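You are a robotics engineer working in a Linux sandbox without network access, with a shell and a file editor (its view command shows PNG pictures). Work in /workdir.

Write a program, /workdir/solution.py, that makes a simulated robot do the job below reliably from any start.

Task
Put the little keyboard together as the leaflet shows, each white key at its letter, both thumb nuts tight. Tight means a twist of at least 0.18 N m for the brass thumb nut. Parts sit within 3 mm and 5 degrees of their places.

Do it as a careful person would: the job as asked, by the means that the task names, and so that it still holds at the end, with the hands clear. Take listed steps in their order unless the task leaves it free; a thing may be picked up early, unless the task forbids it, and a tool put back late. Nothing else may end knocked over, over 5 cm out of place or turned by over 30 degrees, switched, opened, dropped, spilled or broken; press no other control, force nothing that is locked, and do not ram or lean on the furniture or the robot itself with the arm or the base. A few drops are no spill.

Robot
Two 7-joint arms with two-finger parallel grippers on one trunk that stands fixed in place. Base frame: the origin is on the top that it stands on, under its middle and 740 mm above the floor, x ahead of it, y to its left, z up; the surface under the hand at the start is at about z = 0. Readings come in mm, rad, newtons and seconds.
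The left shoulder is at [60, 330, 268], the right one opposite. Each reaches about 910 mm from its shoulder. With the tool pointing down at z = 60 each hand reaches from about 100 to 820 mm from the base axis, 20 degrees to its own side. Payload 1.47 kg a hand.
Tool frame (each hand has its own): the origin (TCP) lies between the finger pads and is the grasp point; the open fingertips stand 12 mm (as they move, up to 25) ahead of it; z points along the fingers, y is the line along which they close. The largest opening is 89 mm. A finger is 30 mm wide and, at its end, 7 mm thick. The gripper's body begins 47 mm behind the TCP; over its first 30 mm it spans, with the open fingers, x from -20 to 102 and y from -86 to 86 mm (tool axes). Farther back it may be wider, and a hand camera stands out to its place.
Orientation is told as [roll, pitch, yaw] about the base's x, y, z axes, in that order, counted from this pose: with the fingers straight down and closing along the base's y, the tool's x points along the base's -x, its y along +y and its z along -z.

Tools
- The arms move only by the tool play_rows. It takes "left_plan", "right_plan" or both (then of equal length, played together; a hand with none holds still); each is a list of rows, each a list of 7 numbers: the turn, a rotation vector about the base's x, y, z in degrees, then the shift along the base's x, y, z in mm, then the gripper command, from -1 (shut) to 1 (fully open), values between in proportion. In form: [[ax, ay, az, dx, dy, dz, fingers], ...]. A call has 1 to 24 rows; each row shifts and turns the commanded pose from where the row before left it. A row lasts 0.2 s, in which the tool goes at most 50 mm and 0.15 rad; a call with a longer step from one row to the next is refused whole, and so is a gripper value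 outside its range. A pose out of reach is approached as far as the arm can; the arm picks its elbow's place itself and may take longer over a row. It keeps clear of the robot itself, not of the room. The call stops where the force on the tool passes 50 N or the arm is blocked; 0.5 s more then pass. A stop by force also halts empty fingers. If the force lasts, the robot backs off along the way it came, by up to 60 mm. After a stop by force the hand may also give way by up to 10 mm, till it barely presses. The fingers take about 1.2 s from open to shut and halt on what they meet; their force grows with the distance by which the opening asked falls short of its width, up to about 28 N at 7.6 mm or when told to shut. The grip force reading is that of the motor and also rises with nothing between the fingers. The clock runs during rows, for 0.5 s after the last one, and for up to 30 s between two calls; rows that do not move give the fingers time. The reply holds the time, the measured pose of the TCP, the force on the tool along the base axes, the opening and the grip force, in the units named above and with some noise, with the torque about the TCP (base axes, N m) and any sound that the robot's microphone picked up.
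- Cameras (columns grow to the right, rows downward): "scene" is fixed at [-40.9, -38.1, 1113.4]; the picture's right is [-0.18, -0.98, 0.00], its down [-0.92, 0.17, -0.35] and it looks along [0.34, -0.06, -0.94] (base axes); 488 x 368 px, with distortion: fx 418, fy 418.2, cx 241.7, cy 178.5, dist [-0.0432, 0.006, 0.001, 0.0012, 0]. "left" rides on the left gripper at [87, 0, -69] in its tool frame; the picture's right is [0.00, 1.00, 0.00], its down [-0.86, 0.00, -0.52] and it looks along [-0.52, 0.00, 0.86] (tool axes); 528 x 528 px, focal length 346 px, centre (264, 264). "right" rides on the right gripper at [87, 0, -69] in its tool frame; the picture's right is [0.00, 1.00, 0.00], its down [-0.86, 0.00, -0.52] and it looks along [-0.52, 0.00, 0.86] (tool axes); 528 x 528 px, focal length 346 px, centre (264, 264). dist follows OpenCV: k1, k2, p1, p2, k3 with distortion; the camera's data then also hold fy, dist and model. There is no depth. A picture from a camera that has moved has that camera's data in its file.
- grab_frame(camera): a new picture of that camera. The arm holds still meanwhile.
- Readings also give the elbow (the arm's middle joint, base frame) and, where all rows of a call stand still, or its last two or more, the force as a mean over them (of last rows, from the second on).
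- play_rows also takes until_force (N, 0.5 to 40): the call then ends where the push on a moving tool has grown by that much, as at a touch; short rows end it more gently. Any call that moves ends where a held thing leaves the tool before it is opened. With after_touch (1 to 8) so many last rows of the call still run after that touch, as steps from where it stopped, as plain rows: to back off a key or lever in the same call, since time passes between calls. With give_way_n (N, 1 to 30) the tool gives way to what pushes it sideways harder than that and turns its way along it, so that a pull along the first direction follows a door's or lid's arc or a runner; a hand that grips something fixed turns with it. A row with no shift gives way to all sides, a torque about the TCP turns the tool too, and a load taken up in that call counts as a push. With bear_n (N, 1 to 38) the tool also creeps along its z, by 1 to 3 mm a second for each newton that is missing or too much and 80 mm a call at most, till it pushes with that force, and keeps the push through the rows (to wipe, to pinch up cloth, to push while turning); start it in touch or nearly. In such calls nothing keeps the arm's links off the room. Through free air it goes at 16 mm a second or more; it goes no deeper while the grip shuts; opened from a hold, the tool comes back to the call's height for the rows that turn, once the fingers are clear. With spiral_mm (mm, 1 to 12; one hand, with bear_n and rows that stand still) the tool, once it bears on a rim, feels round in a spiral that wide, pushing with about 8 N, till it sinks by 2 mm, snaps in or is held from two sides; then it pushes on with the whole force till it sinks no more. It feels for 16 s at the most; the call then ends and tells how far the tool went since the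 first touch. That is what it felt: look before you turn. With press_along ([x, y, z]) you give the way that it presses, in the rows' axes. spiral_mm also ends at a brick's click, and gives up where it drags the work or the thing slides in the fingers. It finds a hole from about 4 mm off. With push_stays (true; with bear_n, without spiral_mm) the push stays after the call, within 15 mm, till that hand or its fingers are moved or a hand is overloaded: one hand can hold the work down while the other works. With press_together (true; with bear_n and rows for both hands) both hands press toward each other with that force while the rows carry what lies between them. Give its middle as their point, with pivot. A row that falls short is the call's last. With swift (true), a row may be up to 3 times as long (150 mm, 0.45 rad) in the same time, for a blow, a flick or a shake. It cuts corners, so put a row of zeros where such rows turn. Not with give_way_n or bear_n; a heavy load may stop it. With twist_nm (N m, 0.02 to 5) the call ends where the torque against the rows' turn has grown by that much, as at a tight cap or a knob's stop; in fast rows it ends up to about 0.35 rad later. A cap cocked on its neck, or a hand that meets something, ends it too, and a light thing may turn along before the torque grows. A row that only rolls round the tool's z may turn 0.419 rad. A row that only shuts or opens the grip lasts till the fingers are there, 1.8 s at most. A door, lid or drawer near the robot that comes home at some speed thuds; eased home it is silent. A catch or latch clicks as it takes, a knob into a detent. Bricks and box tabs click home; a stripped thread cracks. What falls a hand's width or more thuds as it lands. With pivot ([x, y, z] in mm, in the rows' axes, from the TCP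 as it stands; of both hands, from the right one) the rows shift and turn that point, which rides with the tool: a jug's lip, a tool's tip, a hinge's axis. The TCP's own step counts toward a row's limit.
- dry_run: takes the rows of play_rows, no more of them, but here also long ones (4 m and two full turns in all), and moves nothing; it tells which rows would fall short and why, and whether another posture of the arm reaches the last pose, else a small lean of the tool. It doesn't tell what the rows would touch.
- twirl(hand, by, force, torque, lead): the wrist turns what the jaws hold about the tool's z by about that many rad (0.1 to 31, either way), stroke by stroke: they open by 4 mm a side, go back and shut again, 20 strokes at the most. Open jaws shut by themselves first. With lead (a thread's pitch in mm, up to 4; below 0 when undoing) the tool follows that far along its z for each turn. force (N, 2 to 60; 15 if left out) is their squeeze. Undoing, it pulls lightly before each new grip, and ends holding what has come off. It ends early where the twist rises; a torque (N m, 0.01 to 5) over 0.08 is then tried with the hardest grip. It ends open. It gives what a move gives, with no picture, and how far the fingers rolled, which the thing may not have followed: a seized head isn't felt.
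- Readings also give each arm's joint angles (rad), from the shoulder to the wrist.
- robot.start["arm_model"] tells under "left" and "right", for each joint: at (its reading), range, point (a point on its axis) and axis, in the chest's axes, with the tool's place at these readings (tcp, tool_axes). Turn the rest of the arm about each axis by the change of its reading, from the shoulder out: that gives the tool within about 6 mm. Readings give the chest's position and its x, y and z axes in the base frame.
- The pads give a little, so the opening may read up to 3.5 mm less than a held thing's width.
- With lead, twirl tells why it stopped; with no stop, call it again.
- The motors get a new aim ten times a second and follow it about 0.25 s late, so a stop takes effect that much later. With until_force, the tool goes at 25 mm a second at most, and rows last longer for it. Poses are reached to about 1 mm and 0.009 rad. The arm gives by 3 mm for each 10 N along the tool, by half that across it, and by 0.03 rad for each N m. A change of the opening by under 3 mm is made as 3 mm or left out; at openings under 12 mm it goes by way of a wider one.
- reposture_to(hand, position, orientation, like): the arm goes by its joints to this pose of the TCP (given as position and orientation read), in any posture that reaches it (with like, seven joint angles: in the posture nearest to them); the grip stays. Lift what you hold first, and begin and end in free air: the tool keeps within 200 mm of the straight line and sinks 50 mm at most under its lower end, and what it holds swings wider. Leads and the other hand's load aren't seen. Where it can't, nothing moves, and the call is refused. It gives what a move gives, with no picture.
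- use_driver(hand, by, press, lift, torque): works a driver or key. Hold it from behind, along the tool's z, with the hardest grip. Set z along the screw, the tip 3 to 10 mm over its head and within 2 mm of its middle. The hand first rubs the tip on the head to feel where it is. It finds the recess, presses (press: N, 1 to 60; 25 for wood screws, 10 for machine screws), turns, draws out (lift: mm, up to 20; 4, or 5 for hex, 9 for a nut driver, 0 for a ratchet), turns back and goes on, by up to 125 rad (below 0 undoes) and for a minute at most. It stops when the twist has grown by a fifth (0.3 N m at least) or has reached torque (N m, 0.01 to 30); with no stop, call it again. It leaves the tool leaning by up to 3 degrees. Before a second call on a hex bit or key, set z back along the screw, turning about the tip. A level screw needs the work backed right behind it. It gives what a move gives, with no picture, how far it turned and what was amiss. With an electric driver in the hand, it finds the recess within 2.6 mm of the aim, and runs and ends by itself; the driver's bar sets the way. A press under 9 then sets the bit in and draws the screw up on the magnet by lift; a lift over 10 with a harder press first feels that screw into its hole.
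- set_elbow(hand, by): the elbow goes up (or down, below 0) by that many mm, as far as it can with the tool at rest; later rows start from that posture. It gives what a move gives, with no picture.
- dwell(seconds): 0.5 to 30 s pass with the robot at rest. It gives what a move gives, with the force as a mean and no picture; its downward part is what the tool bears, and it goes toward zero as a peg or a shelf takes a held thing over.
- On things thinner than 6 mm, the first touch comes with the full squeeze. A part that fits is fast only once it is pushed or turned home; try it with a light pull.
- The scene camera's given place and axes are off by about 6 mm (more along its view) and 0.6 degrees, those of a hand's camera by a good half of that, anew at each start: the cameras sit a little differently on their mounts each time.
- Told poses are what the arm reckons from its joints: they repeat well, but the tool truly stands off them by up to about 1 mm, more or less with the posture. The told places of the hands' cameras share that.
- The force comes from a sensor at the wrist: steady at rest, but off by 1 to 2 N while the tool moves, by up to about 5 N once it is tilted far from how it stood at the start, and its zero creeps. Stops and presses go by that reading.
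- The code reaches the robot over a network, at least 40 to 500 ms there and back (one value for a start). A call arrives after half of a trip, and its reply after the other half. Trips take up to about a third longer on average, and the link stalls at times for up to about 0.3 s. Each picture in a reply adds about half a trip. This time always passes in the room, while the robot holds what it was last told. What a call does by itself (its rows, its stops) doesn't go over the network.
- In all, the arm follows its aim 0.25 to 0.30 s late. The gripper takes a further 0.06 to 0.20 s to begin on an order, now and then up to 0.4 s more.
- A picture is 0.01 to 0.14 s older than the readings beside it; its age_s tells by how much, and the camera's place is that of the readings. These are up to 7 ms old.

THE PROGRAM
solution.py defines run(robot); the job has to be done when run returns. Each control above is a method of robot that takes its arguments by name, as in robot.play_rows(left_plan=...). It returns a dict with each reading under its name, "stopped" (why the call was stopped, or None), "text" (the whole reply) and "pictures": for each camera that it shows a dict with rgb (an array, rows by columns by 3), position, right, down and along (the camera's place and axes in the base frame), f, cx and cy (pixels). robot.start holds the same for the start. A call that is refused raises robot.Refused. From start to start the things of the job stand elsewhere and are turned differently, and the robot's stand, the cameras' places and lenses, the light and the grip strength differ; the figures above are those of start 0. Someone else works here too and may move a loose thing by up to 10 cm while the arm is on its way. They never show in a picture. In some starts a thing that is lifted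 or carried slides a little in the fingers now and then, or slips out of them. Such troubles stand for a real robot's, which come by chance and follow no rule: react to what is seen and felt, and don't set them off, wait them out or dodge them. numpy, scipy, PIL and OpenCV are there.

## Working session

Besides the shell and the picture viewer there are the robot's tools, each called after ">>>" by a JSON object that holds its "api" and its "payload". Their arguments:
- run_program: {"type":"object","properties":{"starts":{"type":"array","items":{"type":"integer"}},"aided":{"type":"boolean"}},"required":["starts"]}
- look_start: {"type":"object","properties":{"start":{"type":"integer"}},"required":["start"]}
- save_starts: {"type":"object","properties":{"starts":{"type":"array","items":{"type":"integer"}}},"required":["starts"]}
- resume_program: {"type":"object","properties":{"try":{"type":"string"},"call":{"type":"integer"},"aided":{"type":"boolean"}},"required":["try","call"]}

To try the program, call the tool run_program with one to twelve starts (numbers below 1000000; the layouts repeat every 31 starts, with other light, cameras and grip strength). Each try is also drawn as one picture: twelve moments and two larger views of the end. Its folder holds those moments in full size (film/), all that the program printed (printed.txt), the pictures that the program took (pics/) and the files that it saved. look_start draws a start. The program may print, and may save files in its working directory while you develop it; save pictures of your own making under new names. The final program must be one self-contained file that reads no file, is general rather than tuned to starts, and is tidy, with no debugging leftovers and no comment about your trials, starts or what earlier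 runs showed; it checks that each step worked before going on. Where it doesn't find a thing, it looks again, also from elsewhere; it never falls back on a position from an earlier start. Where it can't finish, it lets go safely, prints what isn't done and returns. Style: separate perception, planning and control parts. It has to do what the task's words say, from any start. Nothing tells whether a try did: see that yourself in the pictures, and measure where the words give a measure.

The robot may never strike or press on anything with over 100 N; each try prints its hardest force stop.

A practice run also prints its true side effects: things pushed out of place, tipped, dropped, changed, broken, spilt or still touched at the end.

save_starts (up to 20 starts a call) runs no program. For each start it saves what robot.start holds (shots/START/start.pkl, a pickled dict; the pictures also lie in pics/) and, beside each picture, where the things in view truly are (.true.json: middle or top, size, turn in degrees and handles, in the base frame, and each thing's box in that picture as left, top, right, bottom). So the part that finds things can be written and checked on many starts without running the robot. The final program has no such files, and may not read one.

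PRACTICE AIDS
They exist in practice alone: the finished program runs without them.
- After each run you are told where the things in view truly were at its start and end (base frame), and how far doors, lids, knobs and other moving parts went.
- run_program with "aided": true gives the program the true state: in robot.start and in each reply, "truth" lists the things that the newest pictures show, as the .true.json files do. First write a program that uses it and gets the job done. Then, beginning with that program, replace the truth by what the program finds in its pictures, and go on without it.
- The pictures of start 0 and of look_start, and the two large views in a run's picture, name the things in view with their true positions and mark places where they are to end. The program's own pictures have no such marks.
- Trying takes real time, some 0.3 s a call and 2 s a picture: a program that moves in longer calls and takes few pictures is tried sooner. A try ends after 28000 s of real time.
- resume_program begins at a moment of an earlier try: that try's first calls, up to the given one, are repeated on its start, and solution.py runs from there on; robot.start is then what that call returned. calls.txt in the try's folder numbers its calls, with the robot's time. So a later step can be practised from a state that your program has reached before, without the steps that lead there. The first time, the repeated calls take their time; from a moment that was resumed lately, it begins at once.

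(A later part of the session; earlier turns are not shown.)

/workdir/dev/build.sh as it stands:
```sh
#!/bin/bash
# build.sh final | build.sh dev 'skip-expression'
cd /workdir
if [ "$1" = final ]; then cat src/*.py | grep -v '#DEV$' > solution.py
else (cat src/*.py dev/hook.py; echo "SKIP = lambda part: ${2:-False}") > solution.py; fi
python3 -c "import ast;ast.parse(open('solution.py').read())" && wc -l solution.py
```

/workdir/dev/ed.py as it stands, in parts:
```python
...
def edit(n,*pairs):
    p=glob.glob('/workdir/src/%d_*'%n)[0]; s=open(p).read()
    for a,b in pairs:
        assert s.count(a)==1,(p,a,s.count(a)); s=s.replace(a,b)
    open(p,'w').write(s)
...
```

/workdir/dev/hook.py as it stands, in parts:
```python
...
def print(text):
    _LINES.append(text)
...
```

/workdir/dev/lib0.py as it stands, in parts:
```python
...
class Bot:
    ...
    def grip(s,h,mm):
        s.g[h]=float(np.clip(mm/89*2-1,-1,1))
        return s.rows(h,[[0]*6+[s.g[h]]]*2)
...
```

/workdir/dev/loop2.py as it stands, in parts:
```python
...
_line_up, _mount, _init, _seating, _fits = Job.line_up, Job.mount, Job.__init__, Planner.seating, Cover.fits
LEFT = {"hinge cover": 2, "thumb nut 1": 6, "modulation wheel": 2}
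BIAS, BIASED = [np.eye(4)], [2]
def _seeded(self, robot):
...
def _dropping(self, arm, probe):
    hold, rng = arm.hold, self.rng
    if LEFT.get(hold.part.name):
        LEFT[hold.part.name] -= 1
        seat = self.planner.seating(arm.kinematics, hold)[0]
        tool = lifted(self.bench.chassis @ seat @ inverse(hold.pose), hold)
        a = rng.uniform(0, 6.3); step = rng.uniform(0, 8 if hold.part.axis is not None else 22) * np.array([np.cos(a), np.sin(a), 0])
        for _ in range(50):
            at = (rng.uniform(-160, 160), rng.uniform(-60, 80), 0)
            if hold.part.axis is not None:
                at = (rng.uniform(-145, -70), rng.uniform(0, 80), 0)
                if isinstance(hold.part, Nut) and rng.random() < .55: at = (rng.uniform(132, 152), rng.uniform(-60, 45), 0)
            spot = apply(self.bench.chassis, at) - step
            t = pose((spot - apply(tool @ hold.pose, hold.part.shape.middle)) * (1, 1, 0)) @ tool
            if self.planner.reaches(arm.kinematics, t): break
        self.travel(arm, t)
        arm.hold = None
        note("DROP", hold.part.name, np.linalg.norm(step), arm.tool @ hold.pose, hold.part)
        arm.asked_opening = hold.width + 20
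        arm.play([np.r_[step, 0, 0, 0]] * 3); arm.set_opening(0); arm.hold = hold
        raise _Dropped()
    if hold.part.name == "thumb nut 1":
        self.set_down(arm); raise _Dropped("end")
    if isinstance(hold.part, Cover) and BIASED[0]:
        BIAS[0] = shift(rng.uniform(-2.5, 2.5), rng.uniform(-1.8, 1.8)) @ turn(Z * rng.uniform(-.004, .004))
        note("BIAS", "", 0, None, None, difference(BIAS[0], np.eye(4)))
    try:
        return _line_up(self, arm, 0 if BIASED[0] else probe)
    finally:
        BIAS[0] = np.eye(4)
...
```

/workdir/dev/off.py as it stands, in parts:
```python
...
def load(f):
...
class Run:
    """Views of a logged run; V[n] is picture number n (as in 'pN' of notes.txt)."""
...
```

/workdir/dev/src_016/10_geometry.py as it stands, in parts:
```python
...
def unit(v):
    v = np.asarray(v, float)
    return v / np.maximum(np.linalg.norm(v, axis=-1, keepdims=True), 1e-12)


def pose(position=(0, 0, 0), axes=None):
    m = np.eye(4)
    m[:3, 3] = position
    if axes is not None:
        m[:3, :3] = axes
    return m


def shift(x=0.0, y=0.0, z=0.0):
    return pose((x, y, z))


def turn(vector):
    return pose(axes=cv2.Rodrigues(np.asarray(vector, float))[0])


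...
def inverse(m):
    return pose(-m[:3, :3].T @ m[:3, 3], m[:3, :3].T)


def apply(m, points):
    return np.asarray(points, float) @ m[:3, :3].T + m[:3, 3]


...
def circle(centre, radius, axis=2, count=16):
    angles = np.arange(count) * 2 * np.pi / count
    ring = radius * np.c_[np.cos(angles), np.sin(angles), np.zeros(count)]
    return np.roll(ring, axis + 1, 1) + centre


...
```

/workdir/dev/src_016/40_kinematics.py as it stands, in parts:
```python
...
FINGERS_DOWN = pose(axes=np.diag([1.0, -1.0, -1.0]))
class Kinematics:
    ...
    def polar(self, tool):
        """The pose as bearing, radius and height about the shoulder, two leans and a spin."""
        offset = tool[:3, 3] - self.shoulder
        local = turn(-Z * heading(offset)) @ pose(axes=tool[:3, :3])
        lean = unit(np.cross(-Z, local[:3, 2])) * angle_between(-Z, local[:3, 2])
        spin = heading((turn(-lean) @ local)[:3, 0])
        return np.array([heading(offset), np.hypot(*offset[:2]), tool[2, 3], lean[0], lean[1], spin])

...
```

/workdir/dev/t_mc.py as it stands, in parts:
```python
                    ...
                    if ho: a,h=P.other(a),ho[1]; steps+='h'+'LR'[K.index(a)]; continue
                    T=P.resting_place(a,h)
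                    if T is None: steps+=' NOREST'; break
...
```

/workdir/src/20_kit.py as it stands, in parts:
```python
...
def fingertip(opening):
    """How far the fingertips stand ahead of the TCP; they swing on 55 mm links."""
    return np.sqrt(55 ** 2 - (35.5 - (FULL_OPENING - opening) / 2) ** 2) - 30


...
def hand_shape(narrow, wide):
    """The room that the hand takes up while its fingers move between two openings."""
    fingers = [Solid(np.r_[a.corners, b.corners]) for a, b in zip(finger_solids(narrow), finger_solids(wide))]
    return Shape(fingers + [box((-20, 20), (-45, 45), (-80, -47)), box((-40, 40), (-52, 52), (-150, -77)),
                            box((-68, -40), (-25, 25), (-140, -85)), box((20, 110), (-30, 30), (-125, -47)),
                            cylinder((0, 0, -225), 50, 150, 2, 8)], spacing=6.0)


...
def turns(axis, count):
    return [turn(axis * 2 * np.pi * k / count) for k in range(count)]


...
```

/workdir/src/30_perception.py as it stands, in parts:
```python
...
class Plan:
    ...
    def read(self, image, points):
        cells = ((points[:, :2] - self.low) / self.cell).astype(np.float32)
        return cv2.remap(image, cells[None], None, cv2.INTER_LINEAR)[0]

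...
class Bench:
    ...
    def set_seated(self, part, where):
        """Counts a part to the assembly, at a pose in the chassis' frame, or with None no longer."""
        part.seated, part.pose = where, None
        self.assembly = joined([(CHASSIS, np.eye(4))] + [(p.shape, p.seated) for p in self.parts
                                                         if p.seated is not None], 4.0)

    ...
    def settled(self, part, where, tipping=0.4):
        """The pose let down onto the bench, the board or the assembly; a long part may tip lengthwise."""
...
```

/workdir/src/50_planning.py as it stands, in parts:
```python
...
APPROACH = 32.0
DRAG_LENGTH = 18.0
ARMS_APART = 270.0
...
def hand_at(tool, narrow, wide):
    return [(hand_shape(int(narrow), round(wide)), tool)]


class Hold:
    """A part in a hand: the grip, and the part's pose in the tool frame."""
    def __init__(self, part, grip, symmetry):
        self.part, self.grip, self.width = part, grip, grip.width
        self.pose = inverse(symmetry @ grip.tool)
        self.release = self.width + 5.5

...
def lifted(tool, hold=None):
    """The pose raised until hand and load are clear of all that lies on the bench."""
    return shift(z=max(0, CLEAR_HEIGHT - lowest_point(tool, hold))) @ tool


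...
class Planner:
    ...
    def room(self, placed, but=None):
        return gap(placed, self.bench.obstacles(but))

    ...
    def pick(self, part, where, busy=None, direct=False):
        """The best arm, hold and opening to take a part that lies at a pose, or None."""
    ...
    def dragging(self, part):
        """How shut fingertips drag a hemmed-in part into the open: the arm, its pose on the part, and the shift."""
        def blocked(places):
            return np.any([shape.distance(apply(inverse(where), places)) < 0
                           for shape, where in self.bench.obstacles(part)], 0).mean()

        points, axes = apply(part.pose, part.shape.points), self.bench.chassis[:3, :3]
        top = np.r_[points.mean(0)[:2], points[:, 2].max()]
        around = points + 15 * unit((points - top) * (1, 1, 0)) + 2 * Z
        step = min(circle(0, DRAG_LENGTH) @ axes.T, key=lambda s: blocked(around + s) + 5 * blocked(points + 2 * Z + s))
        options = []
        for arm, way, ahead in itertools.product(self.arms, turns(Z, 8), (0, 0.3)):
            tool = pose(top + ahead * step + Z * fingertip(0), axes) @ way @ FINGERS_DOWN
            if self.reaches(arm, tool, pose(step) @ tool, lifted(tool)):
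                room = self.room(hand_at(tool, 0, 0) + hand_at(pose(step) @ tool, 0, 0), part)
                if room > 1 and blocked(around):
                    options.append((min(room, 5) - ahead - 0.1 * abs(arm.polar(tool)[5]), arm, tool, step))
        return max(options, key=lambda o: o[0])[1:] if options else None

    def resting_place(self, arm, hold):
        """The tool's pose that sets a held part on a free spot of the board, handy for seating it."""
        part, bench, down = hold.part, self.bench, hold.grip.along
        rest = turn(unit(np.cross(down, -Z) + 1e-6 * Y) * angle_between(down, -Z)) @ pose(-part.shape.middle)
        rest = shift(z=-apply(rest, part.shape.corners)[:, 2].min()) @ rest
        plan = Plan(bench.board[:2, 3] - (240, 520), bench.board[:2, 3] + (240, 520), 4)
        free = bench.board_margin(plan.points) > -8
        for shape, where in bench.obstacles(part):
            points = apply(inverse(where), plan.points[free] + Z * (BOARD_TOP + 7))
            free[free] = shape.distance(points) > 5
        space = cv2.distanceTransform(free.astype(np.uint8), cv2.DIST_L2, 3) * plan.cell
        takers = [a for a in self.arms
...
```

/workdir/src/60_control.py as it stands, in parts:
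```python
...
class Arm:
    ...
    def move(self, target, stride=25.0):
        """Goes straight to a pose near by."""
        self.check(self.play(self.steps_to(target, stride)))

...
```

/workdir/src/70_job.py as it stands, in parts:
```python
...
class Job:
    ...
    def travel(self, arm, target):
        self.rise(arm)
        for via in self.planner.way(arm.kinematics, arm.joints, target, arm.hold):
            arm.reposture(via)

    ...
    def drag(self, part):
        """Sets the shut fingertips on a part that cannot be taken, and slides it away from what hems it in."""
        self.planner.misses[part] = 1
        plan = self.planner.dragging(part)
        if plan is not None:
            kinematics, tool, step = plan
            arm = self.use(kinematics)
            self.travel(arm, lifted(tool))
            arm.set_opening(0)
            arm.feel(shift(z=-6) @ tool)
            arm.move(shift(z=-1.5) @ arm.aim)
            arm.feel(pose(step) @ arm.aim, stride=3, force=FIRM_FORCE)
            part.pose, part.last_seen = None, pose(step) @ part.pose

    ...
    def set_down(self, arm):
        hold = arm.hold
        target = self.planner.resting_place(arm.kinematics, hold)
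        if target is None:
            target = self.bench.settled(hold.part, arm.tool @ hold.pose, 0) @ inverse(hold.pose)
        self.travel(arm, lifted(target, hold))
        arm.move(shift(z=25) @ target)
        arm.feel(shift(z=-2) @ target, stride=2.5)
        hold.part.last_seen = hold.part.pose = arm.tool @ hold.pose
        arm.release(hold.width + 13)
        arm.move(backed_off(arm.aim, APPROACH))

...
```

View /workdir/v/a.png

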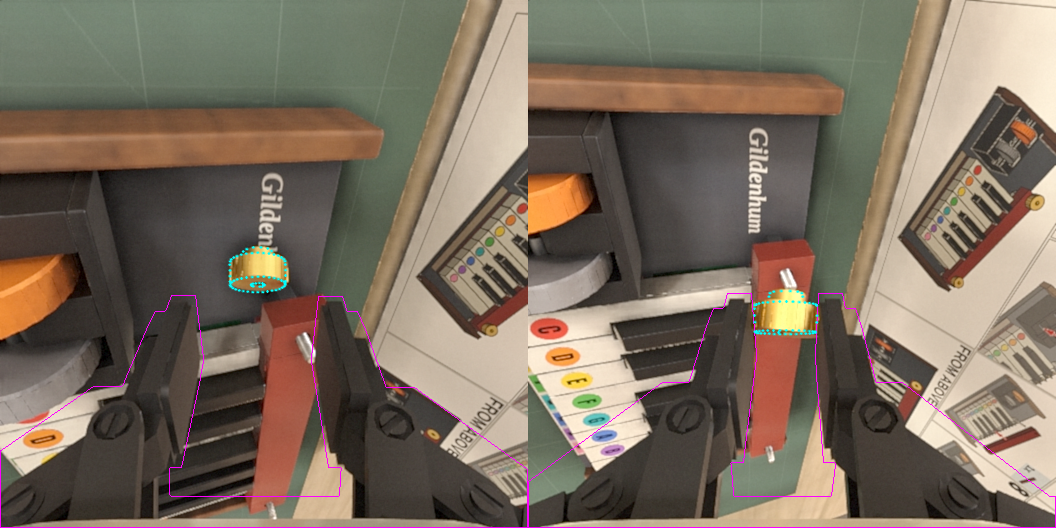

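```bash
cd /workdir; cp -r src dev/src_020; cat dev/ed.py; cat > /tmp/e.py <<'E'
exec(open('dev/ed.py').read())
edit(50,("DRAG_LENGTH = 18.0","DRAG_LENGTHS = (18.0, 40.0, 70.0)"),
("self.release = self.width + 5.5","self.release = self.width + 4.8"),
("""        step = min(circle(0, DRAG_LENGTH) @ axes.T, key=lambda s: blocked(around + s) + 5 * blocked(points + 2 * Z + s))
""","""        step = min(np.vstack([circle(0, length) for length in DRAG_LENGTHS]) @ axes.T, key=hindrance)
"""),
("""        points, axes = apply(part.pose, part.shape.points), self.bench.chassis[:3, :3]
""","""        def hindrance(way):
            on_the_way = max(blocked(points + 2 * Z + share * way) for share in (0.25, 0.5, 0.75, 1))
            return blocked(around + way) + 5 * on_the_way + np.linalg.norm(way) / 400

        points, axes = apply(part.pose, part.shape.points), self.bench.chassis[:3, :3]
"""),
("for arm, way, ahead in itertools.product(self.arms, turns(Z, 8), (0, 0.3)):\n            tool = pose(top + ahead * step + Z * fingertip(0), axes) @ way @ FINGERS_DOWN",
 "for arm, spin, ahead in itertools.product(self.arms, turns(Z, 8), (0, 5)):\n            tool = pose(top + ahead * unit(step) + Z * fingertip(0), axes) @ spin @ FINGERS_DOWN"),
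("room = self.room(hand_at(tool, 0, 0) + hand_at(pose(step) @ tool, 0, 0), part)",
 "room = self.room([(hand_shape(0, 0), pose(share * step) @ tool) for share in (0, 0.33, 0.67, 1)], part)"),
("min(room, 5) - ahead - 0.1","min(room, 5) - ahead / 15 - 0.1"),
('''    def resting_place(self, arm, hold):
        """The tool's pose that sets a held part on a free spot of the board, handy for seating it."""
        part, bench, down = hold.part, self.bench, hold.grip.along
''','''    def resting_place(self, arm, hold, down):
        """The tool's pose that sets a held part, with a direction of it down, on a free and handy spot of the board."""
        part, bench = hold.part, self.bench
'''))
edit(70,("""        hold = arm.hold
        target = self.planner.resting_place(arm.kinematics, hold)
        if target is None:
            target = self.bench.settled(hold.part, arm.tool @ hold.pose, 0) @ inverse(hold.pose)
        self.travel(arm, lifted(target, hold))
        arm.move(shift(z=25) @ target)
""",'''        """Sets what an arm holds on the board: squarely, else with the fingers straight down, else where it is."""
        hold = arm.hold
        for down in (hold.grip.along, hold.pose[2, :3]):
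            target = self.planner.resting_place(arm.kinematics, hold, down)
            if target is not None:
                self.travel(arm, lifted(target, hold))
                arm.move(shift(z=25) @ target)
                break
        else:
            target = self.bench.settled(hold.part, arm.tool @ hold.pose, 0) @ inverse(hold.pose)
'''),
("        self.planner.misses[part] = 1\n","        self.planner.misses[part] = 2\n"))
E
python3 /tmp/e.py; sed -i 's/P.resting_place(a,h)/P.resting_place(a,h,h.grip.along)/' dev/t_all.py dev/t_mc.py; grep -n "def circle" -A8 src/10_geometry.py
cat > /tmp/a.py <<'E'
exec(open('dev/off.py').read())
R=Run('020_start1142'); b,P=R.bench(311); p=b.by['thumb nut 1']
h=Hold(p,p.grips[14],p.symmetries[10]); a=P.arms[1]
x=R.at(312,'inhand')[0]; T=R[312].tool; h.pose=inverse(T)@x[3]; p.pose=None
r=P.resting_place(a,h,h.pose[2,:3]); print(a.polar(r).round(2))
def at(part,x,y,rot=np.eye(4)):
    part.pose=b.settled(part,b.chassis@shift(x,y,60)@rot@pose(-part.shape.middle),0); t=time.time()
    d=P.dragging(part); k=P.pick(part,part.pose)
    print(part.name,apply(inverse(b.chassis)@part.pose,part.shape.middle).round(),'pick',k and (k[1].grip.firm,round(k[1].grip.cost,2)),'drag',d and (d[2]@b.chassis[:3,:3]).round(),round(time.time()-t,1)); part.pose=None
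for y in (35,10,-16,-33,-51,-70,-86,-106): at(p,141.3,y)
for x,y in ((-141,8),(-141,60),(-75,8),(-75,38),(-100,8),(-100,70)): at(p,x,y)
at(p,141.3,0,turn(X*np.pi)); at(p,141.3,0,turn(Y*np.pi/2))
w=b.by['modulation wheel']; b.set_seated(w,None)
for x,y in ((-86,25),(-129,20)): at(w,x,y,turn(Y*1.25))
E
python3 /tmp/a.py
```

```text
import glob
def edit(n,*pairs):
    p=glob.glob('/workdir/src/%d_*'%n)[0]; s=open(p).read()
    for a,b in pairs:
        assert s.count(a)==1,(p,a,s.count(a)); s=s.replace(a,b)
    open(p,'w').write(s)
def between(n,a,b,new):
    p=glob.glob('/workdir/src/%d_*'%n)[0]; s=open(p).read(); i=s.index(a); j=s.index(b,i) if b else len(s)
    open(p,'w').write(s[:i]+new+s[j:])
121:def circle(centre, radius, axis=2, count=16):
122-    angles = np.arange(count) * 2 * np.pi / count
123-    ring = radius * np.c_[np.cos(angles), np.sin(angles), np.zeros(count)]
124-    return np.roll(ring, axis + 1, 1) + centre
125-
126-
127-def cylinder(centre, radius, length, axis=2, count=16, paint=None):
128-    ring, half = circle(centre, radius, axis, count), np.eye(3)[axis] * length / 2
129-    return Solid(np.r_[ring - half, ring + half], paint)
[  1.05 463.29  59.12   0.     0.    -0.52]
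thumb nut 1 [141.  35.  23.] pick None drag [ -0. -18.   0.] 13.9
thumb nut 1 [141.  10.  23.] pick (False, 2.92) drag [ -0. -18.   0.] 13.5
thumb nut 1 [141. -16.  23.] pick (False, 2.92) drag [ -0. -70.   0.] 13.4
thumb nut 1 [141. -33.  23.] pick (False, 3.59) drag [ -0. -70.   0.] 13.9
thumb nut 1 [141. -51.  23.] pick (False, 2.92) drag [ -0. -70.   0.] 12.6
thumb nut 1 [141. -70.  23.] pick (False, 3.59) drag [-15. -37.   0.] 15.1
thumb nut 1 [141. -86.  23.] pick (True, 1.2) drag [-13. -13.   0.] 13.2
thumb nut 1 [ 141. -106.    8.] pick (False, 1.7) drag [ -7. -17.   0.] 3.8
thumb nut 1 [-141.    8.   23.] pick None drag [37. 15. -0.] 15.3
thumb nut 1 [-141.   60.   23.] pick (False, 1.7) drag [18. -0. -0.] 3.6
thumb nut 1 [-75.   8.  23.] pick None drag [-13.  13.  -0.] 17.7
thumb nut 1 [-75.  38.  23.] pick None drag [-13. -13.   0.] 16.5
thumb nut 1 [-100.    8.   23.] pick (True, 0.0) drag [ 7. 17. -0.] 1.3
thumb nut 1 [-100.   70.   23.] pick (True, 0.0) drag [-18.   0.   0.] 0.9
thumb nut 1 [141.   0.  23.] pick (False, 3.59) drag [ 0. 18. -0.] 4.3
thumb nut 1 [141.   0.  28.] pick (False, 2.6) drag [ 0. 18. -0.] 4.9
modulation wheel [-86.  25.  30.] pick (False, 2.2) drag [-17.   7.  -0.] 12.7
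modulation wheel [-129.   20.   30.] pick None drag [13. 13. -0.] 20.1
```

```bash
cd /workdir; sed -i 's/DRAG_LENGTHS = (18.0, 40.0, 70.0)/DRAG_LENGTHS = (18.0, 40.0, 70.0, 105.0)/; s|np.linalg.norm(way) / 400|np.linalg.norm(way) / 600|' src/50_planning.py
sed -i 's/k=P.pick(part,part.pose)/k=None/' /tmp/a.py; python3 /tmp/a.py | cut -c1-90
python3 - <<'E'
s=open('dev/loop2.py').read()
s=s.replace('LEFT = {"hinge cover": 2, "thumb nut 1": 6, "modulation wheel": 2}','LEFT = {"thumb nut 1": 6, "black key 4": 1, "white key B": 1}')
s=s.replace('BIASED = [np.eye(4)], [2]','BIASED = [np.eye(4)], [0]').replace('rng.random() < .55','rng.random() < .75').replace('rng.uniform(132, 152)','rng.uniform(137, 146)')
open('dev/loop3.py','w').write(s)
E
dev/build.sh dev; cat dev/loop3.py >> solution.py
```

```text
[  1.05 463.29  59.12   0.     0.    -0.52]
thumb nut 1 [141.  35.  23.] pick None drag [  -0. -105.    0.] 0.6
thumb nut 1 [141.  10.  23.] pick None drag [  -0. -105.    0.] 0.5
thumb nut 1 [141. -16.  23.] pick None drag [  -0. -105.    0.] 0.5
thumb nut 1 [141. -33.  23.] pick None drag [ -0. -70.   0.] 0.5
thumb nut 1 [141. -51.  23.] pick None drag [ -0. -70.   0.] 0.5
thumb nut 1 [141. -70.  23.] pick None drag [-15. -37.   0.] 0.5
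thumb nut 1 [141. -86.  23.] pick None drag [-13. -13.   0.] 0.5
thumb nut 1 [ 141. -106.    8.] pick None drag [ -7. -17.   0.] 0.5
thumb nut 1 [-141.    8.   23.] pick None drag [37. 15. -0.] 0.5
thumb nut 1 [-141.   60.   23.] pick None drag [18. -0. -0.] 0.5
thumb nut 1 [-75.   8.  23.] pick None drag [-13.  13.  -0.] 0.6
thumb nut 1 [-75.  38.  23.] pick None drag [-13. -13.   0.] 0.6
thumb nut 1 [-100.    8.   23.] pick None drag [ 7. 17. -0.] 0.6
thumb nut 1 [-100.   70.   23.] pick None drag [-18.   0.   0.] 0.5
thumb nut 1 [141.   0.  23.] pick None drag [  -0. -105.    0.] 0.5
thumb nut 1 [141.   0.  28.] pick None drag [  -0. -105.    0.] 0.5
modulation wheel [-86.  25.  30.] pick None drag [-17.   7.  -0.] 0.7
modulation wheel [-129.   20.   30.] pick None drag [13. 13. -0.] 0.8
2199 solution.py
```

>>> {"api": "run_program", "payload": {"starts": [1160,1177,1165,1149,1154,1162,1166,1176], "aided": true}}

```text
start 1160: the program ran to its end; ended at 1821 s after 1173 calls; force stops 0; side effects: none; picture: runs/021_start1160/film.png
truly, at the start (base frame, mm): keyboard chassis middle [445.0, 150.0, 40.0], turned -90.0 degrees; low c white key middle [500.0, 489.0, 20.0], turned -88.0 degrees; d white key middle [320.0, 433.0, 20.0], turned -92.0 degrees; e white key middle [500.0, 377.0, 20.0], turned -89.0 degrees; f white key middle [303.0, 590.0, 20.0], turned 160.0 degrees; g white key middle [320.0, 377.0, 20.0], turned -88.0 degrees; a white key middle [500.0, 433.0, 20.0], turned -92.0 degrees; b white key middle [320.0, 489.0, 20.0], turned -89.0 degrees; high c white key middle [500.0, 545.0, 20.0], turned -91.0 degrees; black key middle [518.0, -37.0, 26.0], turned -90.0 degrees; black key middle [536.0, -116.0, 26.0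], turned -105.0 degrees; black key middle [493.0, -155.0, 26.0], turned -89.0 degrees; black key middle [520.0, -235.0, 26.0], turned 9.0 degrees; black key middle [441.0, -256.0, 26.0], turned 56.0 degrees; hinge cover middle [246.0, 102.0, 20.0], turned 100.0 degrees; brass thumb nut middle [295.0, -76.0, 19.0], turned 79.0 degrees
truly, at the end (base frame, mm): keyboard chassis middle [445.0, 150.0, 40.0], turned -90.0 degrees; low c white key middle [448.0, 199.0, 38.0], turned -90.0 degrees; d white key middle [447.0, 175.0, 38.0], turned -90.0 degrees; e white key middle [447.0, 152.0, 38.0], turned -90.0 degrees; f white key middle [447.0, 128.0, 38.0], turned -90.0 degrees; g white key middle [447.0, 104.0, 38.0], turned -90.0 degrees; a white key middle [447.0, 81.0, 38.0], turned -90.0 degrees; b white key middle [447.0, 58.0, 38.0], turned -90.0 degrees; high c white key middle [447.0, 35.0, 38.0], turned -90.0 degrees; black key middle [471.0, 162.0, 44.0], turned -90.0 degrees; black key middle [471.0, 120.0, 44.0], turned -90.0 degrees; black key middle [471.0, 190.0, 44.0], turned -91.0 degrees; black key middle [471.0, 93.0, 44.0], turned -90.0 degrees; black key middle [471.0, 66.0, 44.0], turned -90.0 degrees; pitch wheel middle [405.0, 282.0, 53.0], turned 90.0 degrees; modulation wheel middle [405.0, 246.0, 53.0], turned 90.0 degrees
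black key 2: the fingers did not get it
thumb nut 1: no hand can take it where it lies
thumb nut 1: it left the fingers
thumb nut 1: the fingers did not get it
ALL RECOVERED w b t t t t t t
Not in place: thumb nut 1, thumb nut 2
calls 1173 pics 357 real 2743 cpu 307

start 1177: the program ran to its end; ended at 2899 s after 1660 calls; force stops 0; side effects: none; picture: runs/021_start1177/film.png
truly, at the start (base frame, mm): keyboard chassis middle [445.0, -250.0, 40.0], turned -90.0 degrees; low c white key middle [500.0, 89.0, 20.0], turned -88.0 degrees; d white key middle [320.0, 33.0, 20.0], turned -92.0 degrees; e white key middle [500.0, -23.0, 20.0], turned -89.0 degrees; f white key middle [298.0, 183.0, 20.0], turned 82.0 degrees; g white key middle [320.0, -23.0, 20.0], turned -88.0 degrees; a white key middle [500.0, 33.0, 20.0], turned -92.0 degrees; b white key middle [299.0, 122.0, 20.0], turned -89.0 degrees; high c white key middle [500.0, 145.0, 20.0], turned -91.0 degrees; black key middle [493.0, -465.0, 26.0], turned -88.0 degrees; black key middle [493.0, -510.0, 26.0], turned -91.0 degrees; black key middle [493.0, -555.0, 26.0], turned -89.0 degrees; black key middle [493.0, -600.0, 26.0], turned -92.0 degrees; black key middle [571.0, -663.0, 26.0], turned -116.0 degrees; pitch wheel middle [233.0, -458.0, 36.0], turned -14.0 degrees; modulation wheel middle [393.0, -659.0, 36.0], turned 79.0 degrees
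truly, at the end (base frame, mm): keyboard chassis middle [445.0, -250.0, 40.0], turned -90.0 degrees; low c white key middle [448.0, -201.0, 38.0], turned -90.0 degrees; d white key middle [447.0, -226.0, 38.0], turned -90.0 degrees; e white key middle [448.0, -249.0, 38.0], turned -90.0 degrees; f white key middle [448.0, -272.0, 38.0], turned -90.0 degrees; g white key middle [447.0, -295.0, 38.0], turned -90.0 degrees; a white key middle [447.0, -319.0, 38.0], turned -90.0 degrees; b white key middle [447.0, -343.0, 38.0], turned -90.0 degrees; high c white key middle [448.0, -366.0, 38.0], turned -90.0 degrees; black key middle [491.0, -181.0, 50.0], turned -109.0 degrees; black key middle [493.0, -510.0, 26.0], turned -91.0 degrees; black key middle [471.0, -280.0, 44.0], turned -90.0 degrees; black key middle [471.0, -240.0, 44.0], turned -90.0 degrees; black key middle [471.0, -210.0, 44.0], turned -91.0 degrees; pitch wheel middle [78.0, -470.0, 15.0], turned -166.0 degrees; modulation wheel middle [393.0, -659.0, 36.0], turned 79.0 degrees
black key 4: it is nowhere to be seen
black key 4: the fingers did not get it
black key 4: it is no longer where it was
GAVE UP w b
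Stopped: the black key 4 could not be put in its place
Not in place: black key 4, black key 5, pitch wheel, modulation wheel, hinge cover, thumb nut 1, thumb nut 2
calls 1660 pics 677 real 4869 cpu 728

start 1165: the program ran to its end; ended at 1545 s after 932 calls; force stops 0; side effects: none; picture: runs/021_start1165/film.png
truly, at the start (base frame, mm): keyboard chassis middle [443.0, 134.0, 40.0], turned 86.0 degrees; low c white key middle [501.0, 489.0, 20.0], turned -88.0 degrees; d white key middle [321.0, 433.0, 20.0], turned -92.0 degrees; e white key middle [501.0, 377.0, 20.0], turned -89.0 degrees; f white key middle [256.0, 592.0, 21.0], turned 29.0 degrees; g white key middle [321.0, 377.0, 20.0], turned -88.0 degrees; a white key middle [501.0, 433.0, 20.0], turned -92.0 degrees; b white key middle [321.0, 489.0, 20.0], turned -89.0 degrees; high c white key middle [500.0, 599.0, 20.0], turned 119.0 degrees; black key middle [493.0, -65.0, 26.0], turned -88.0 degrees; black key middle [470.0, -105.0, 26.0], turned -79.0 degrees; black key middle [493.0, -155.0, 26.0], turned -89.0 degrees; black key middle [574.0, -193.0, 26.0], turned -81.0 degrees; black key middle [451.0, -247.0, 26.0], turned -1.0 degrees; pitch wheel middle [373.0, -210.0, 36.0], turned -110.0 degrees; modulation wheel middle [279.0, -247.0, 36.0], turned 107.0 degrees
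truly, at the end (base frame, mm): keyboard chassis middle [443.0, 134.0, 40.0], turned 86.0 degrees; low c white key middle [437.0, 86.0, 38.0], turned 86.0 degrees; d white key middle [440.0, 109.0, 38.0], turned 86.0 degrees; e white key middle [441.0, 132.0, 38.0], turned 86.0 degrees; f white key middle [442.0, 156.0, 38.0], turned 86.0 degrees; g white key middle [444.0, 179.0, 38.0], turned 86.0 degrees; a white key middle [446.0, 203.0, 38.0], turned 86.0 degrees; b white key middle [448.0, 226.0, 38.0], turned 86.0 degrees; high c white key middle [449.0, 249.0, 38.0], turned 86.0 degrees; black key middle [419.0, 166.0, 44.0], turned 86.0 degrees; black key middle [421.0, 193.0, 44.0], turned 85.0 degrees; black key middle [423.0, 220.0, 44.0], turned 86.0 degrees; black key middle [414.0, 97.0, 44.0], turned 86.0 degrees; black key middle [417.0, 125.0, 44.0], turned 85.0 degrees; pitch wheel middle [474.0, 0.0, 53.0], turned -94.0 degrees; modulation wheel middle [476.0, 35.0, 53.0], turned 86.0 degrees
black key 4: it is nowhere to be seen
thumb nut 1: the fingers did not get it
thumb nut 1: no hand can take it where it lies
ALL RECOVERED w b t t t t t t
Not in place: thumb nut 1, thumb nut 2
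calls 932 pics 274 real 2289 cpu 292

start 1149: the program ran to its end; ended at 2088 s after 1238 calls; force stops 0; side effects: none; picture: runs/021_start1149/film.png
truly, at the start (base frame, mm): keyboard chassis middle [445.0, 150.0, 40.0], turned -90.0 degrees; low c white key middle [501.0, 489.0, 20.0], turned -88.0 degrees; d white key middle [321.0, 433.0, 20.0], turned -92.0 degrees; e white key middle [501.0, 377.0, 20.0], turned -89.0 degrees; f white key middle [320.0, 591.0, 20.0], turned -64.0 degrees; g white key middle [321.0, 377.0, 20.0], turned -88.0 degrees; a white key middle [501.0, 433.0, 20.0], turned -92.0 degrees; b white key middle [321.0, 489.0, 20.0], turned -89.0 degrees; high c white key middle [531.0, 579.0, 20.0], turned 130.0 degrees; black key middle [493.0, -65.0, 26.0], turned -88.0 degrees; black key middle [493.0, -110.0, 26.0], turned -91.0 degrees; black key middle [493.0, -155.0, 26.0], turned -89.0 degrees; black key middle [473.0, -213.0, 26.0], turned 101.0 degrees; black key middle [550.0, -283.0, 26.0], turned 115.0 degrees; pitch wheel middle [342.0, -210.0, 36.0], turned 162.0 degrees; modulation wheel middle [205.0, -63.0, 25.0], turned -178.0 degrees
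truly, at the end (base frame, mm): keyboard chassis middle [445.0, 150.0, 40.0], turned -90.0 degrees; low c white key middle [448.0, 198.0, 38.0], turned -90.0 degrees; d white key middle [447.0, 174.0, 38.0], turned -90.0 degrees; e white key middle [447.0, 151.0, 38.0], turned -90.0 degrees; f white key middle [447.0, 128.0, 38.0], turned -90.0 degrees; g white key middle [448.0, 104.0, 38.0], turned -90.0 degrees; a white key middle [447.0, 81.0, 38.0], turned -90.0 degrees; b white key middle [448.0, 58.0, 38.0], turned -90.0 degrees; high c white key middle [448.0, 34.0, 38.0], turned -90.0 degrees; black key middle [471.0, 160.0, 44.0], turned -90.0 degrees; black key middle [470.0, 65.0, 44.0], turned -90.0 degrees; black key middle [471.0, 120.0, 44.0], turned -90.0 degrees; black key middle [472.0, 188.0, 44.0], turned -90.0 degrees; black key middle [471.0, 93.0, 44.0], turned -90.0 degrees; pitch wheel middle [404.0, 282.0, 53.0], turned 90.0 degrees; modulation wheel middle [404.0, 246.0, 53.0], turned -90.0 degrees
black key 4: no hand can take it where it lies
black key 5: no hand can take it where it lies
thumb nut 1: it left the fingers
thumb nut 1: no hand can take it where it lies
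thumb nut 1: the fingers did not get it
GAVE UP w b t t t t
Stopped: the thumb nut 1 could not be put in its place
Not in place: thumb nut 1, thumb nut 2
calls 1238 pics 404 real 3196 cpu 578

start 1154: the program ran to its end; ended at 1918 s after 1138 calls; force stops 0; side effects: none; picture: runs/021_start1154/film.png
truly, at the start (base frame, mm): keyboard chassis middle [445.0, 150.0, 40.0], turned -90.0 degrees; low c white key middle [500.0, 489.0, 20.0], turned -88.0 degrees; d white key middle [320.0, 433.0, 20.0], turned -92.0 degrees; e white key middle [500.0, 377.0, 20.0], turned -89.0 degrees; f white key middle [339.0, 582.0, 20.0], turned 38.0 degrees; g white key middle [320.0, 377.0, 20.0], turned -88.0 degrees; a white key middle [515.0, 448.0, 20.0], turned 92.0 degrees; b white key middle [320.0, 489.0, 20.0], turned -89.0 degrees; high c white key middle [520.0, 539.0, 20.0], turned 91.0 degrees; black key middle [493.0, -65.0, 26.0], turned -88.0 degrees; black key middle [493.0, -110.0, 26.0], turned -91.0 degrees; black key middle [493.0, -155.0, 26.0], turned -89.0 degrees; black key middle [493.0, -200.0, 26.0], turned -92.0 degrees; black key middle [546.0, -300.0, 26.0], turned 120.0 degrees; pitch wheel middle [324.0, -160.0, 36.0], turned 66.0 degrees; modulation wheel middle [370.0, -75.0, 36.0], turned -90.0 degrees
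truly, at the end (base frame, mm): keyboard chassis middle [445.0, 150.0, 40.0], turned -90.0 degrees; low c white key middle [447.0, 198.0, 38.0], turned -90.0 degrees; d white key middle [447.0, 175.0, 38.0], turned -90.0 degrees; e white key middle [447.0, 152.0, 38.0], turned -90.0 degrees; f white key middle [447.0, 128.0, 38.0], turned -90.0 degrees; g white key middle [447.0, 105.0, 38.0], turned -90.0 degrees; a white key middle [447.0, 81.0, 38.0], turned -90.0 degrees; b white key middle [447.0, 58.0, 38.0], turned -90.0 degrees; high c white key middle [447.0, 34.0, 38.0], turned -90.0 degrees; black key middle [471.0, 67.0, 44.0], turned -90.0 degrees; black key middle [471.0, 93.0, 44.0], turned -90.0 degrees; black key middle [471.0, 161.0, 44.0], turned -90.0 degrees; black key middle [470.0, 120.0, 44.0], turned -90.0 degrees; black key middle [472.0, 189.0, 44.0], turned -90.0 degrees; pitch wheel middle [404.0, 282.0, 53.0], turned 90.0 degrees; modulation wheel middle [404.0, 247.0, 53.0], turned -90.0 degrees
white key B: it does not go into its seat
thumb nut 1: it is no longer where it was
thumb nut 1: no hand can take it where it lies
ALL RECOVERED w b t t t t t t
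Not in place: thumb nut 1, thumb nut 2
calls 1138 pics 336 real 2851 cpu 268

start 1162: the program ran to its end; ended at 1738 s after 997 calls; force stops 0; side effects: none; picture: runs/021_start1162/film.png
truly, at the start (base frame, mm): keyboard chassis middle [445.0, 50.0, 40.0], turned -90.0 degrees; low c white key middle [445.0, 379.0, 20.0], turned 86.0 degrees; d white key middle [320.0, 333.0, 20.0], turned -92.0 degrees; e white key middle [500.0, 277.0, 20.0], turned -89.0 degrees; f white key middle [366.0, 463.0, 20.0], turned -80.0 degrees; g white key middle [320.0, 277.0, 20.0], turned -88.0 degrees; a white key middle [500.0, 333.0, 20.0], turned -92.0 degrees; b white key middle [243.0, 398.0, 20.0], turned 81.0 degrees; high c white key middle [521.0, 489.0, 20.0], turned -129.0 degrees; black key middle [493.0, -165.0, 26.0], turned -88.0 degrees; black key middle [493.0, -210.0, 26.0], turned -91.0 degrees; black key middle [493.0, -255.0, 26.0], turned -89.0 degrees; black key middle [493.0, -300.0, 26.0], turned -92.0 degrees; black key middle [501.0, -379.0, 26.0], turned 24.0 degrees; pitch wheel middle [402.0, -320.0, 36.0], turned -6.0 degrees; modulation wheel middle [370.0, -175.0, 36.0], turned -90.0 degrees
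truly, at the end (base frame, mm): keyboard chassis middle [445.0, 50.0, 40.0], turned -90.0 degrees; low c white key middle [447.0, 99.0, 38.0], turned -90.0 degrees; d white key middle [447.0, 75.0, 38.0], turned -90.0 degrees; e white key middle [447.0, 51.0, 38.0], turned -90.0 degrees; f white key middle [447.0, 29.0, 38.0], turned -90.0 degrees; g white key middle [447.0, 5.0, 38.0], turned -90.0 degrees; a white key middle [447.0, -19.0, 38.0], turned -90.0 degrees; b white key middle [446.0, -43.0, 38.0], turned -90.0 degrees; high c white key middle [447.0, -66.0, 38.0], turned -90.0 degrees; black key middle [471.0, -7.0, 44.0], turned -90.0 degrees; black key middle [470.0, -33.0, 44.0], turned -90.0 degrees; black key middle [470.0, 89.0, 44.0], turned -90.0 degrees; black key middle [471.0, 62.0, 44.0], turned -90.0 degrees; black key middle [470.0, 19.0, 44.0], turned -90.0 degrees; pitch wheel middle [404.0, 182.0, 53.0], turned -90.0 degrees; modulation wheel middle [405.0, 145.0, 53.0], turned -90.0 degrees
thumb nut 1: no hand can take it where it lies
thumb nut 1: reposture_to was refused: it found no way there; nothing moved
thumb nut 1: the fingers did not get it
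ALL RECOVERED w b t t t t t t
Not in place: thumb nut 1, thumb nut 2
calls 997 pics 292 real 2766 cpu 434

start 1166: the program ran to its end; ended at 3779 s after 2173 calls; force stops 0; side effects: none; picture: runs/021_start1166/film.png
truly, at the start (base frame, mm): keyboard chassis middle [445.0, 150.0, 40.0], turned -90.0 degrees; low c white key middle [492.0, 503.0, 20.0], turned -77.0 degrees; d white key middle [321.0, 433.0, 20.0], turned -92.0 degrees; e white key middle [501.0, 377.0, 20.0], turned -89.0 degrees; f white key middle [321.0, 545.0, 20.0], turned -91.0 degrees; g white key middle [321.0, 377.0, 20.0], turned -88.0 degrees; a white key middle [501.0, 433.0, 20.0], turned -92.0 degrees; b white key middle [301.0, 496.0, 20.0], turned 89.0 degrees; high c white key middle [484.0, 604.0, 19.0], turned 115.0 degrees; black key middle [493.0, -65.0, 26.0], turned -88.0 degrees; black key middle [493.0, -110.0, 26.0], turned -91.0 degrees; black key middle [511.0, -162.0, 26.0], turned 77.0 degrees; black key middle [493.0, -200.0, 26.0], turned -92.0 degrees; black key middle [509.0, -256.0, 26.0], turned 54.0 degrees; pitch wheel middle [333.0, -215.0, 36.0], turned -15.0 degrees; modulation wheel middle [322.0, -282.0, 36.0], turned -84.0 degrees
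truly, at the end (base frame, mm): keyboard chassis middle [445.0, 150.0, 40.0], turned -90.0 degrees; low c white key middle [448.0, 197.0, 38.0], turned -90.0 degrees; d white key middle [447.0, 175.0, 38.0], turned -90.0 degrees; e white key middle [447.0, 151.0, 38.0], turned -90.0 degrees; f white key middle [447.0, 128.0, 38.0], turned -90.0 degrees; g white key middle [447.0, 104.0, 38.0], turned -90.0 degrees; a white key middle [447.0, 81.0, 38.0], turned -90.0 degrees; b white key middle [447.0, 58.0, 38.0], turned -90.0 degrees; high c white key middle [447.0, 34.0, 38.0], turned -90.0 degrees; black key middle [471.0, 65.0, 44.0], turned -90.0 degrees; black key middle [471.0, 161.0, 44.0], turned -91.0 degrees; black key middle [470.0, 93.0, 44.0], turned -90.0 degrees; black key middle [471.0, 119.0, 44.0], turned -90.0 degrees; black key middle [471.0, 189.0, 44.0], turned -90.0 degrees; pitch wheel middle [405.0, 282.0, 53.0], turned -90.0 degrees; modulation wheel middle [405.0, 246.0, 53.0], turned -90.0 degrees
white key B: it is nowhere to be seen
black key 4: the fingers did not get it
thumb nut 1: the fingers did not get it
thumb nut 1: no hand can take it where it lies
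thumb nut 1: it is nowhere to be seen
GAVE UP w b t t t t t t
Stopped: the thumb nut 1 could not be put in its place
Not in place: thumb nut 1, thumb nut 2
calls 2173 pics 808 real 5347 cpu 1081

start 1176: the program ran to its end; ended at 414 s after 271 calls; force stops 0; side effects: kb white6 is still touched; picture: runs/021_start1176/film.png
truly, at the start (base frame, mm): keyboard chassis middle [445.0, 200.0, 40.0], turned -90.0 degrees; low c white key middle [500.0, 539.0, 20.0], turned -88.0 degrees; d white key middle [320.0, 483.0, 20.0], turned -92.0 degrees; e white key middle [500.0, 427.0, 20.0], turned -89.0 degrees; f white key middle [281.0, 593.0, 20.0], turned -79.0 degrees; g white key middle [320.0, 427.0, 20.0], turned -88.0 degrees; a white key middle [500.0, 483.0, 20.0], turned -92.0 degrees; b white key middle [320.0, 539.0, 20.0], turned -89.0 degrees; high c white key middle [496.0, 634.0, 20.0], turned 39.0 degrees; black key middle [478.0, 6.0, 26.0], turned 81.0 degrees; black key middle [493.0, -60.0, 26.0], turned -91.0 degrees; black key middle [558.0, -119.0, 26.0], turned -55.0 degrees; black key middle [444.0, -173.0, 26.0], turned -130.0 degrees; black key middle [561.0, -205.0, 26.0], turned -69.0 degrees; pitch wheel middle [322.0, -212.0, 36.0], turned 36.0 degrees; modulation wheel middle [303.0, 41.0, 36.0], turned 108.0 degrees
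truly, at the end (base frame, mm): keyboard chassis middle [445.0, 200.0, 40.0], turned -90.0 degrees; d white key middle [447.0, 225.0, 38.0], turned -90.0 degrees; e white key middle [447.0, 202.0, 38.0], turned -90.0 degrees; f white key middle [447.0, 178.0, 38.0], turned -90.0 degrees; g white key middle [447.0, 154.0, 38.0], turned -90.0 degrees; a white key middle [447.0, 130.0, 38.0], turned -90.0 degrees; b white key middle [459.0, 255.0, 142.0], turned -92.0 degrees; high c white key middle [496.0, 634.0, 20.0], turned 39.0 degrees; black key middle [478.0, 6.0, 26.0], turned 81.0 degrees; black key middle [493.0, -60.0, 26.0], turned -91.0 degrees; black key middle [558.0, -119.0, 26.0], turned -55.0 degrees; black key middle [444.0, -173.0, 26.0], turned -130.0 degrees; black key middle [561.0, -205.0, 26.0], turned -69.0 degrees; pitch wheel middle [322.0, -212.0, 36.0], turned 36.0 degrees; modulation wheel middle [303.0, 41.0, 36.0], turned 109.0 degrees; hinge cover middle [213.0, 234.0, 18.0], turned 1.0 degrees
white key B: reposture_to was refused: it found no way there; nothing moved
GAVE UP w
Stopped: the white key B could not be put in its place
Clearing the hands: reposture_to was refused: it found no way there; nothing moved
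Not in place: white key B, white key C', black key 1, black key 2, black key 3, black key 4, black key 5, pitc
calls 271 pics 78 real 773 cpu 121
```

```bash
cd /workdir; grep -n "DROP" runs/021_start1176/notes.txt; grep -v "refused" runs/021_start1176/notes.txt | tail -16 | cut -c1-140
cat > /tmp/a.py <<'E'
exec(open('dev/off.py').read())
for s in ('021_start1176','021_start1162'):
    st,log,N=pickle.load(open(f'runs/{s}/log.pkl','rb')); k=0
    for i,(c,a,r) in enumerate(log):
        if not isinstance(r,str):
            if 'left_position' in r: last=r
            continue
        k+=1
        if k>2: break
        h=a['hand']; o='left' if h=='right' else 'right'
        print(i+1,h,'from',last[h+'_position'],last[h+'_orientation'],last[h+'_joint angles'],'\n  to',np.round(a['position']),np.round(a['orientation'],2),np.round(a['like'],2),'\n other',last[o+'_position'],last[o+'_elbow'])
E
python3 /tmp/a.py
```

```text
95:  #193 p60 DROP white key B 11.49 [413.8, 56.7, 108.5] yaw -89.8 tilt 0.2
  #184 p59 search white key B 0.94 [320.7, 539.4, 20.7] yaw -89.0 tilt 0.2
  #188 p60 still white key B 0.94 [320.5, 539.2, 20.1] yaw -89.0 tilt 0.0
  #190 p60 grasp white key B 12.20 [320.5, 533.5, 42.2] yaw 0.9 tilt 179.8
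  #193 p60 DROP white key B 11.49 [413.8, 56.7, 108.5] yaw -89.8 tilt 0.2
  #201 p62 search white key B -0.12 [427.9, 86.4, 46.4] yaw -91.5 tilt 2.1
  #205 p64 search white key B 0.36 [615.5, 73.0, 10.8] yaw -167.4 tilt 58.3
  #209 p66 chassis  0.84 [445.3, 200.1, 11.1] yaw -90.0 tilt 0.0
  #227 p74 search white key B 0.44 [667.6, -3.0, 12.7] yaw 64.8 tilt 84.0
  #227 p74 search white key B 0.84 [415.2, 57.8, 34.5] yaw -88.9 tilt 0.7
  #231 p76 search white key B 0.86 [414.9, 57.8, 34.2] yaw -88.6 tilt 0.2
  #235 p77 still white key B 0.96 [414.9, 57.7, 34.4] yaw -88.6 tilt 0.2
  #237 p77 grasp white key B 22.40 [344.4, 57.1, 60.1] yaw 1.3 tilt 139.6
  #240 p78 inhand white key B 0.92 [414.1, 58.2, 109.0] yaw -89.1 tilt 0.5 d [0.1, 0.3, -0.1] [-3, 2, 0]
GAVE UP w
Stopped: the white key B could not be put in its place
Not in place: white key B, white key C', black key 1, black key 2, black key 3, black key 4, black key 5, pitch wheel, modulation wheel, hin
243 left from [408.7, 259.5, 197.2] [0.044, 0.229, 3.123] [0.194, -0.527, 0.005, 2.693, 0.005, 0.744, 0.169] 
  to [339. 481. 135.] [-0.    0.7   3.14] [-0.54 -0.67  0.    3.08  1.27  0.35 -1.68] 
 other [318.7, -354.7, 280.1] [-107.0, -315.1, 514.0]
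245 left from [408.7, 259.2, 197.1] [0.042, 0.229, 3.121] [0.195, -0.527, 0.005, 2.693, 0.005, 0.744, 0.173] 
  to [339. 481. 135.] [-0.    0.7   3.14] [-0.54 -0.67  0.    3.08  1.27  0.35 -1.68] 
 other [318.7, -354.8, 280.1] [-107.0, -315.1, 514.0]
702 right from [388.3, -99.7, 138.8] [-0.026, 0.786, -1.712] [0.342, -0.194, 0.012, 2.674, 1.286, 0.724, -2.131] 
  to [401. -23. 199.] [ 0.37 -1.15  1.23] [ 0.31 -0.03  0.    2.5   1.51  1.12  0.9 ] 
 other [254.4, 502.9, 279.8] [-67.0, 223.0, 515.0]
```

```bash
cd /workdir; n=$(grep -n "DROP black" runs/021_start1177/notes.txt | cut -d: -f1); tail -n +$n runs/021_start1177/notes.txt | grep -v chassis | head -50 | cut -c1-100; grep "pitch wheel" runs/021_start1177/notes.txt | cut -c1-90 | awk 'NR<8'
```

```text
  #433 p125 DROP black key 4 1.30 [496.4, -202.9, 114.6] yaw -89.7 tilt 0.1
  #441 p127 search black key 4 0.46 [480.3, -202.8, 81.5] yaw 89.4 tilt 167.9
  #445 p129 search black key 4 0.52 [617.3, -398.4, 17.7] yaw 179.6 tilt 179.1
  #449 p131 search black key 4 0.43 [616.6, -405.2, 10.8] yaw 179.3 tilt 167.2
  #470 p140 search black key 4 0.46 [352.8, -495.7, 24.4] yaw 0.0 tilt 166.0
  #470 p140 search black key 4 0.56 [512.4, -300.0, 50.3] yaw -10.7 tilt 106.1
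  #474 p142 search black key 4 0.20 [511.6, -301.9, 44.3] yaw 3.6 tilt 111.9
  #494 p151 search black key 4 0.55 [356.3, -504.3, 25.4] yaw 179.7 tilt 169.7
  #498 p153 search black key 4 0.39 [353.1, -502.6, 24.3] yaw -179.9 tilt 156.7
  #518 p162 search black key 4 0.38 [388.3, -498.6, 27.9] yaw 180.0 tilt 167.9
  #518 p162 search black key 4 0.53 [510.1, -241.8, 54.4] yaw -145.9 tilt 101.3
  #522 p164 search black key 4 0.44 [509.7, -227.6, 49.3] yaw -165.1 tilt 111.4
  #542 p173 search black key 4 0.47 [618.1, -402.4, 16.3] yaw 179.8 tilt 2.5
  #542 p173 search black key 4 0.54 [512.5, -287.9, 47.8] yaw 32.3 tilt 98.1
black key 4: it is nowhere to be seen
  #546 p175 search black key 4 0.46 [513.7, -278.5, 53.5] yaw -161.2 tilt 86.3
  #550 p177 search black key 4 0.52 [510.6, -288.5, 47.5] yaw 27.5 tilt 108.7
  #570 p186 search black key 4 0.53 [357.4, -501.5, 24.8] yaw 179.4 tilt 169.7
  #574 p188 search black key 4 0.40 [355.9, -506.6, 28.7] yaw 179.6 tilt 2.9
  #594 p197 search black key 4 0.44 [352.8, -507.6, 25.2] yaw 0.4 tilt 170.8
  #594 p197 search black key 4 0.54 [512.5, -288.0, 47.9] yaw 22.1 tilt 99.2
  #598 p199 search black key 4 0.46 [513.8, -277.8, 54.9] yaw -141.8 tilt 84.2
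  #618 p208 search black key 4 0.73 [357.8, -503.7, 27.3] yaw -180.0 tilt 169.5
  #622 p210 search black key 4 0.41 [354.3, -501.1, 27.9] yaw -179.8 tilt 158.6
  #642 p219 search black key 4 0.40 [352.2, -498.8, 25.0] yaw -0.3 tilt 168.2
  #642 p219 search black key 4 0.49 [513.4, -280.2, 44.7] yaw 170.9 tilt 97.7
  #646 p221 search black key 4 0.41 [356.3, -499.6, 29.7] yaw 178.6 tilt 176.4
  #666 p230 search black key 4 0.59 [357.0, -504.0, 25.7] yaw 180.0 tilt 167.0
black key 4: it is nowhere to be seen
  #670 p232 search black key 4 0.44 [354.2, -501.5, 27.9] yaw -179.7 tilt 158.3
  #674 p234 search black key 4 0.46 [391.0, -506.8, 29.3] yaw 179.9 tilt 3.3
  #694 p243 search black key 4 0.48 [618.2, -410.6, 15.7] yaw 179.4 tilt 2.0
  #694 p243 search black key 4 0.51 [512.9, -295.7, 46.4] yaw 39.2 tilt 100.3
  #698 p245 search black key 4 0.47 [618.0, -398.3, 16.0] yaw 179.4 tilt 12.8
  #718 p254 search black key 4 0.35 [388.6, -498.3, 26.2] yaw -179.8 tilt 168.1
  #718 p254 search black key 4 0.52 [507.9, -250.7, 64.6] yaw 3.5 tilt 154.5
  #722 p256 search black key 4 0.54 [509.0, -252.3, 55.4] yaw 0.4 tilt 150.0
  #726 p257 still black key 4 0.55 [509.1, -252.3, 55.5] yaw 0.4 tilt 149.3
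  #728 p257 grasp black key 4 0.00 [523.7, -256.6, 80.0] yaw 93.9 tilt 149.3
black key 4: the fingers did not get it
  #736 p259 search black key 4 0.53 [509.3, -252.5, 56.1] yaw -0.1 tilt 149.8
  #740 p260 still black key 4 0.61 [509.4, -252.7, 56.1] yaw -0.2 tilt 149.0
  #742 p260 grasp black key 4 0.00 [524.0, -257.5, 81.4] yaw 93.6 tilt 149.0
black key 4: the fingers did not get it
  #766 p269 search black key 4 0.44 [354.5, -512.9, 23.5] yaw 179.8 tilt 173.6
  #766 p269 search black key 4 0.52 [510.8, -147.2, 53.3] yaw -174.4 tilt 73.0
  #770 p271 search black key 4 0.44 [355.4, -505.4, 27.7] yaw 0.2 tilt 2.2
  #774 p273 search black key 4 0.55 [355.1, -510.4, 28.3] yaw 180.0 tilt 175.9
  #778 p275 search black key 4 0.45 [357.5, -503.0, 29.1] yaw 179.6 tilt 170.6
  #798 p284 search black key 4 0.39 [388.0, -497.8, 29.1] yaw -179.9 tilt 167.7
  #34 p15 search pitch wheel 0.85 [232.9, -458.3, 34.6] yaw -14.3 tilt 1.0
  #376 p110 search pitch wheel 0.00 
Not in place: black key 4, black key 5, pitch wheel, modulation wheel, hinge cover, thumb 
```

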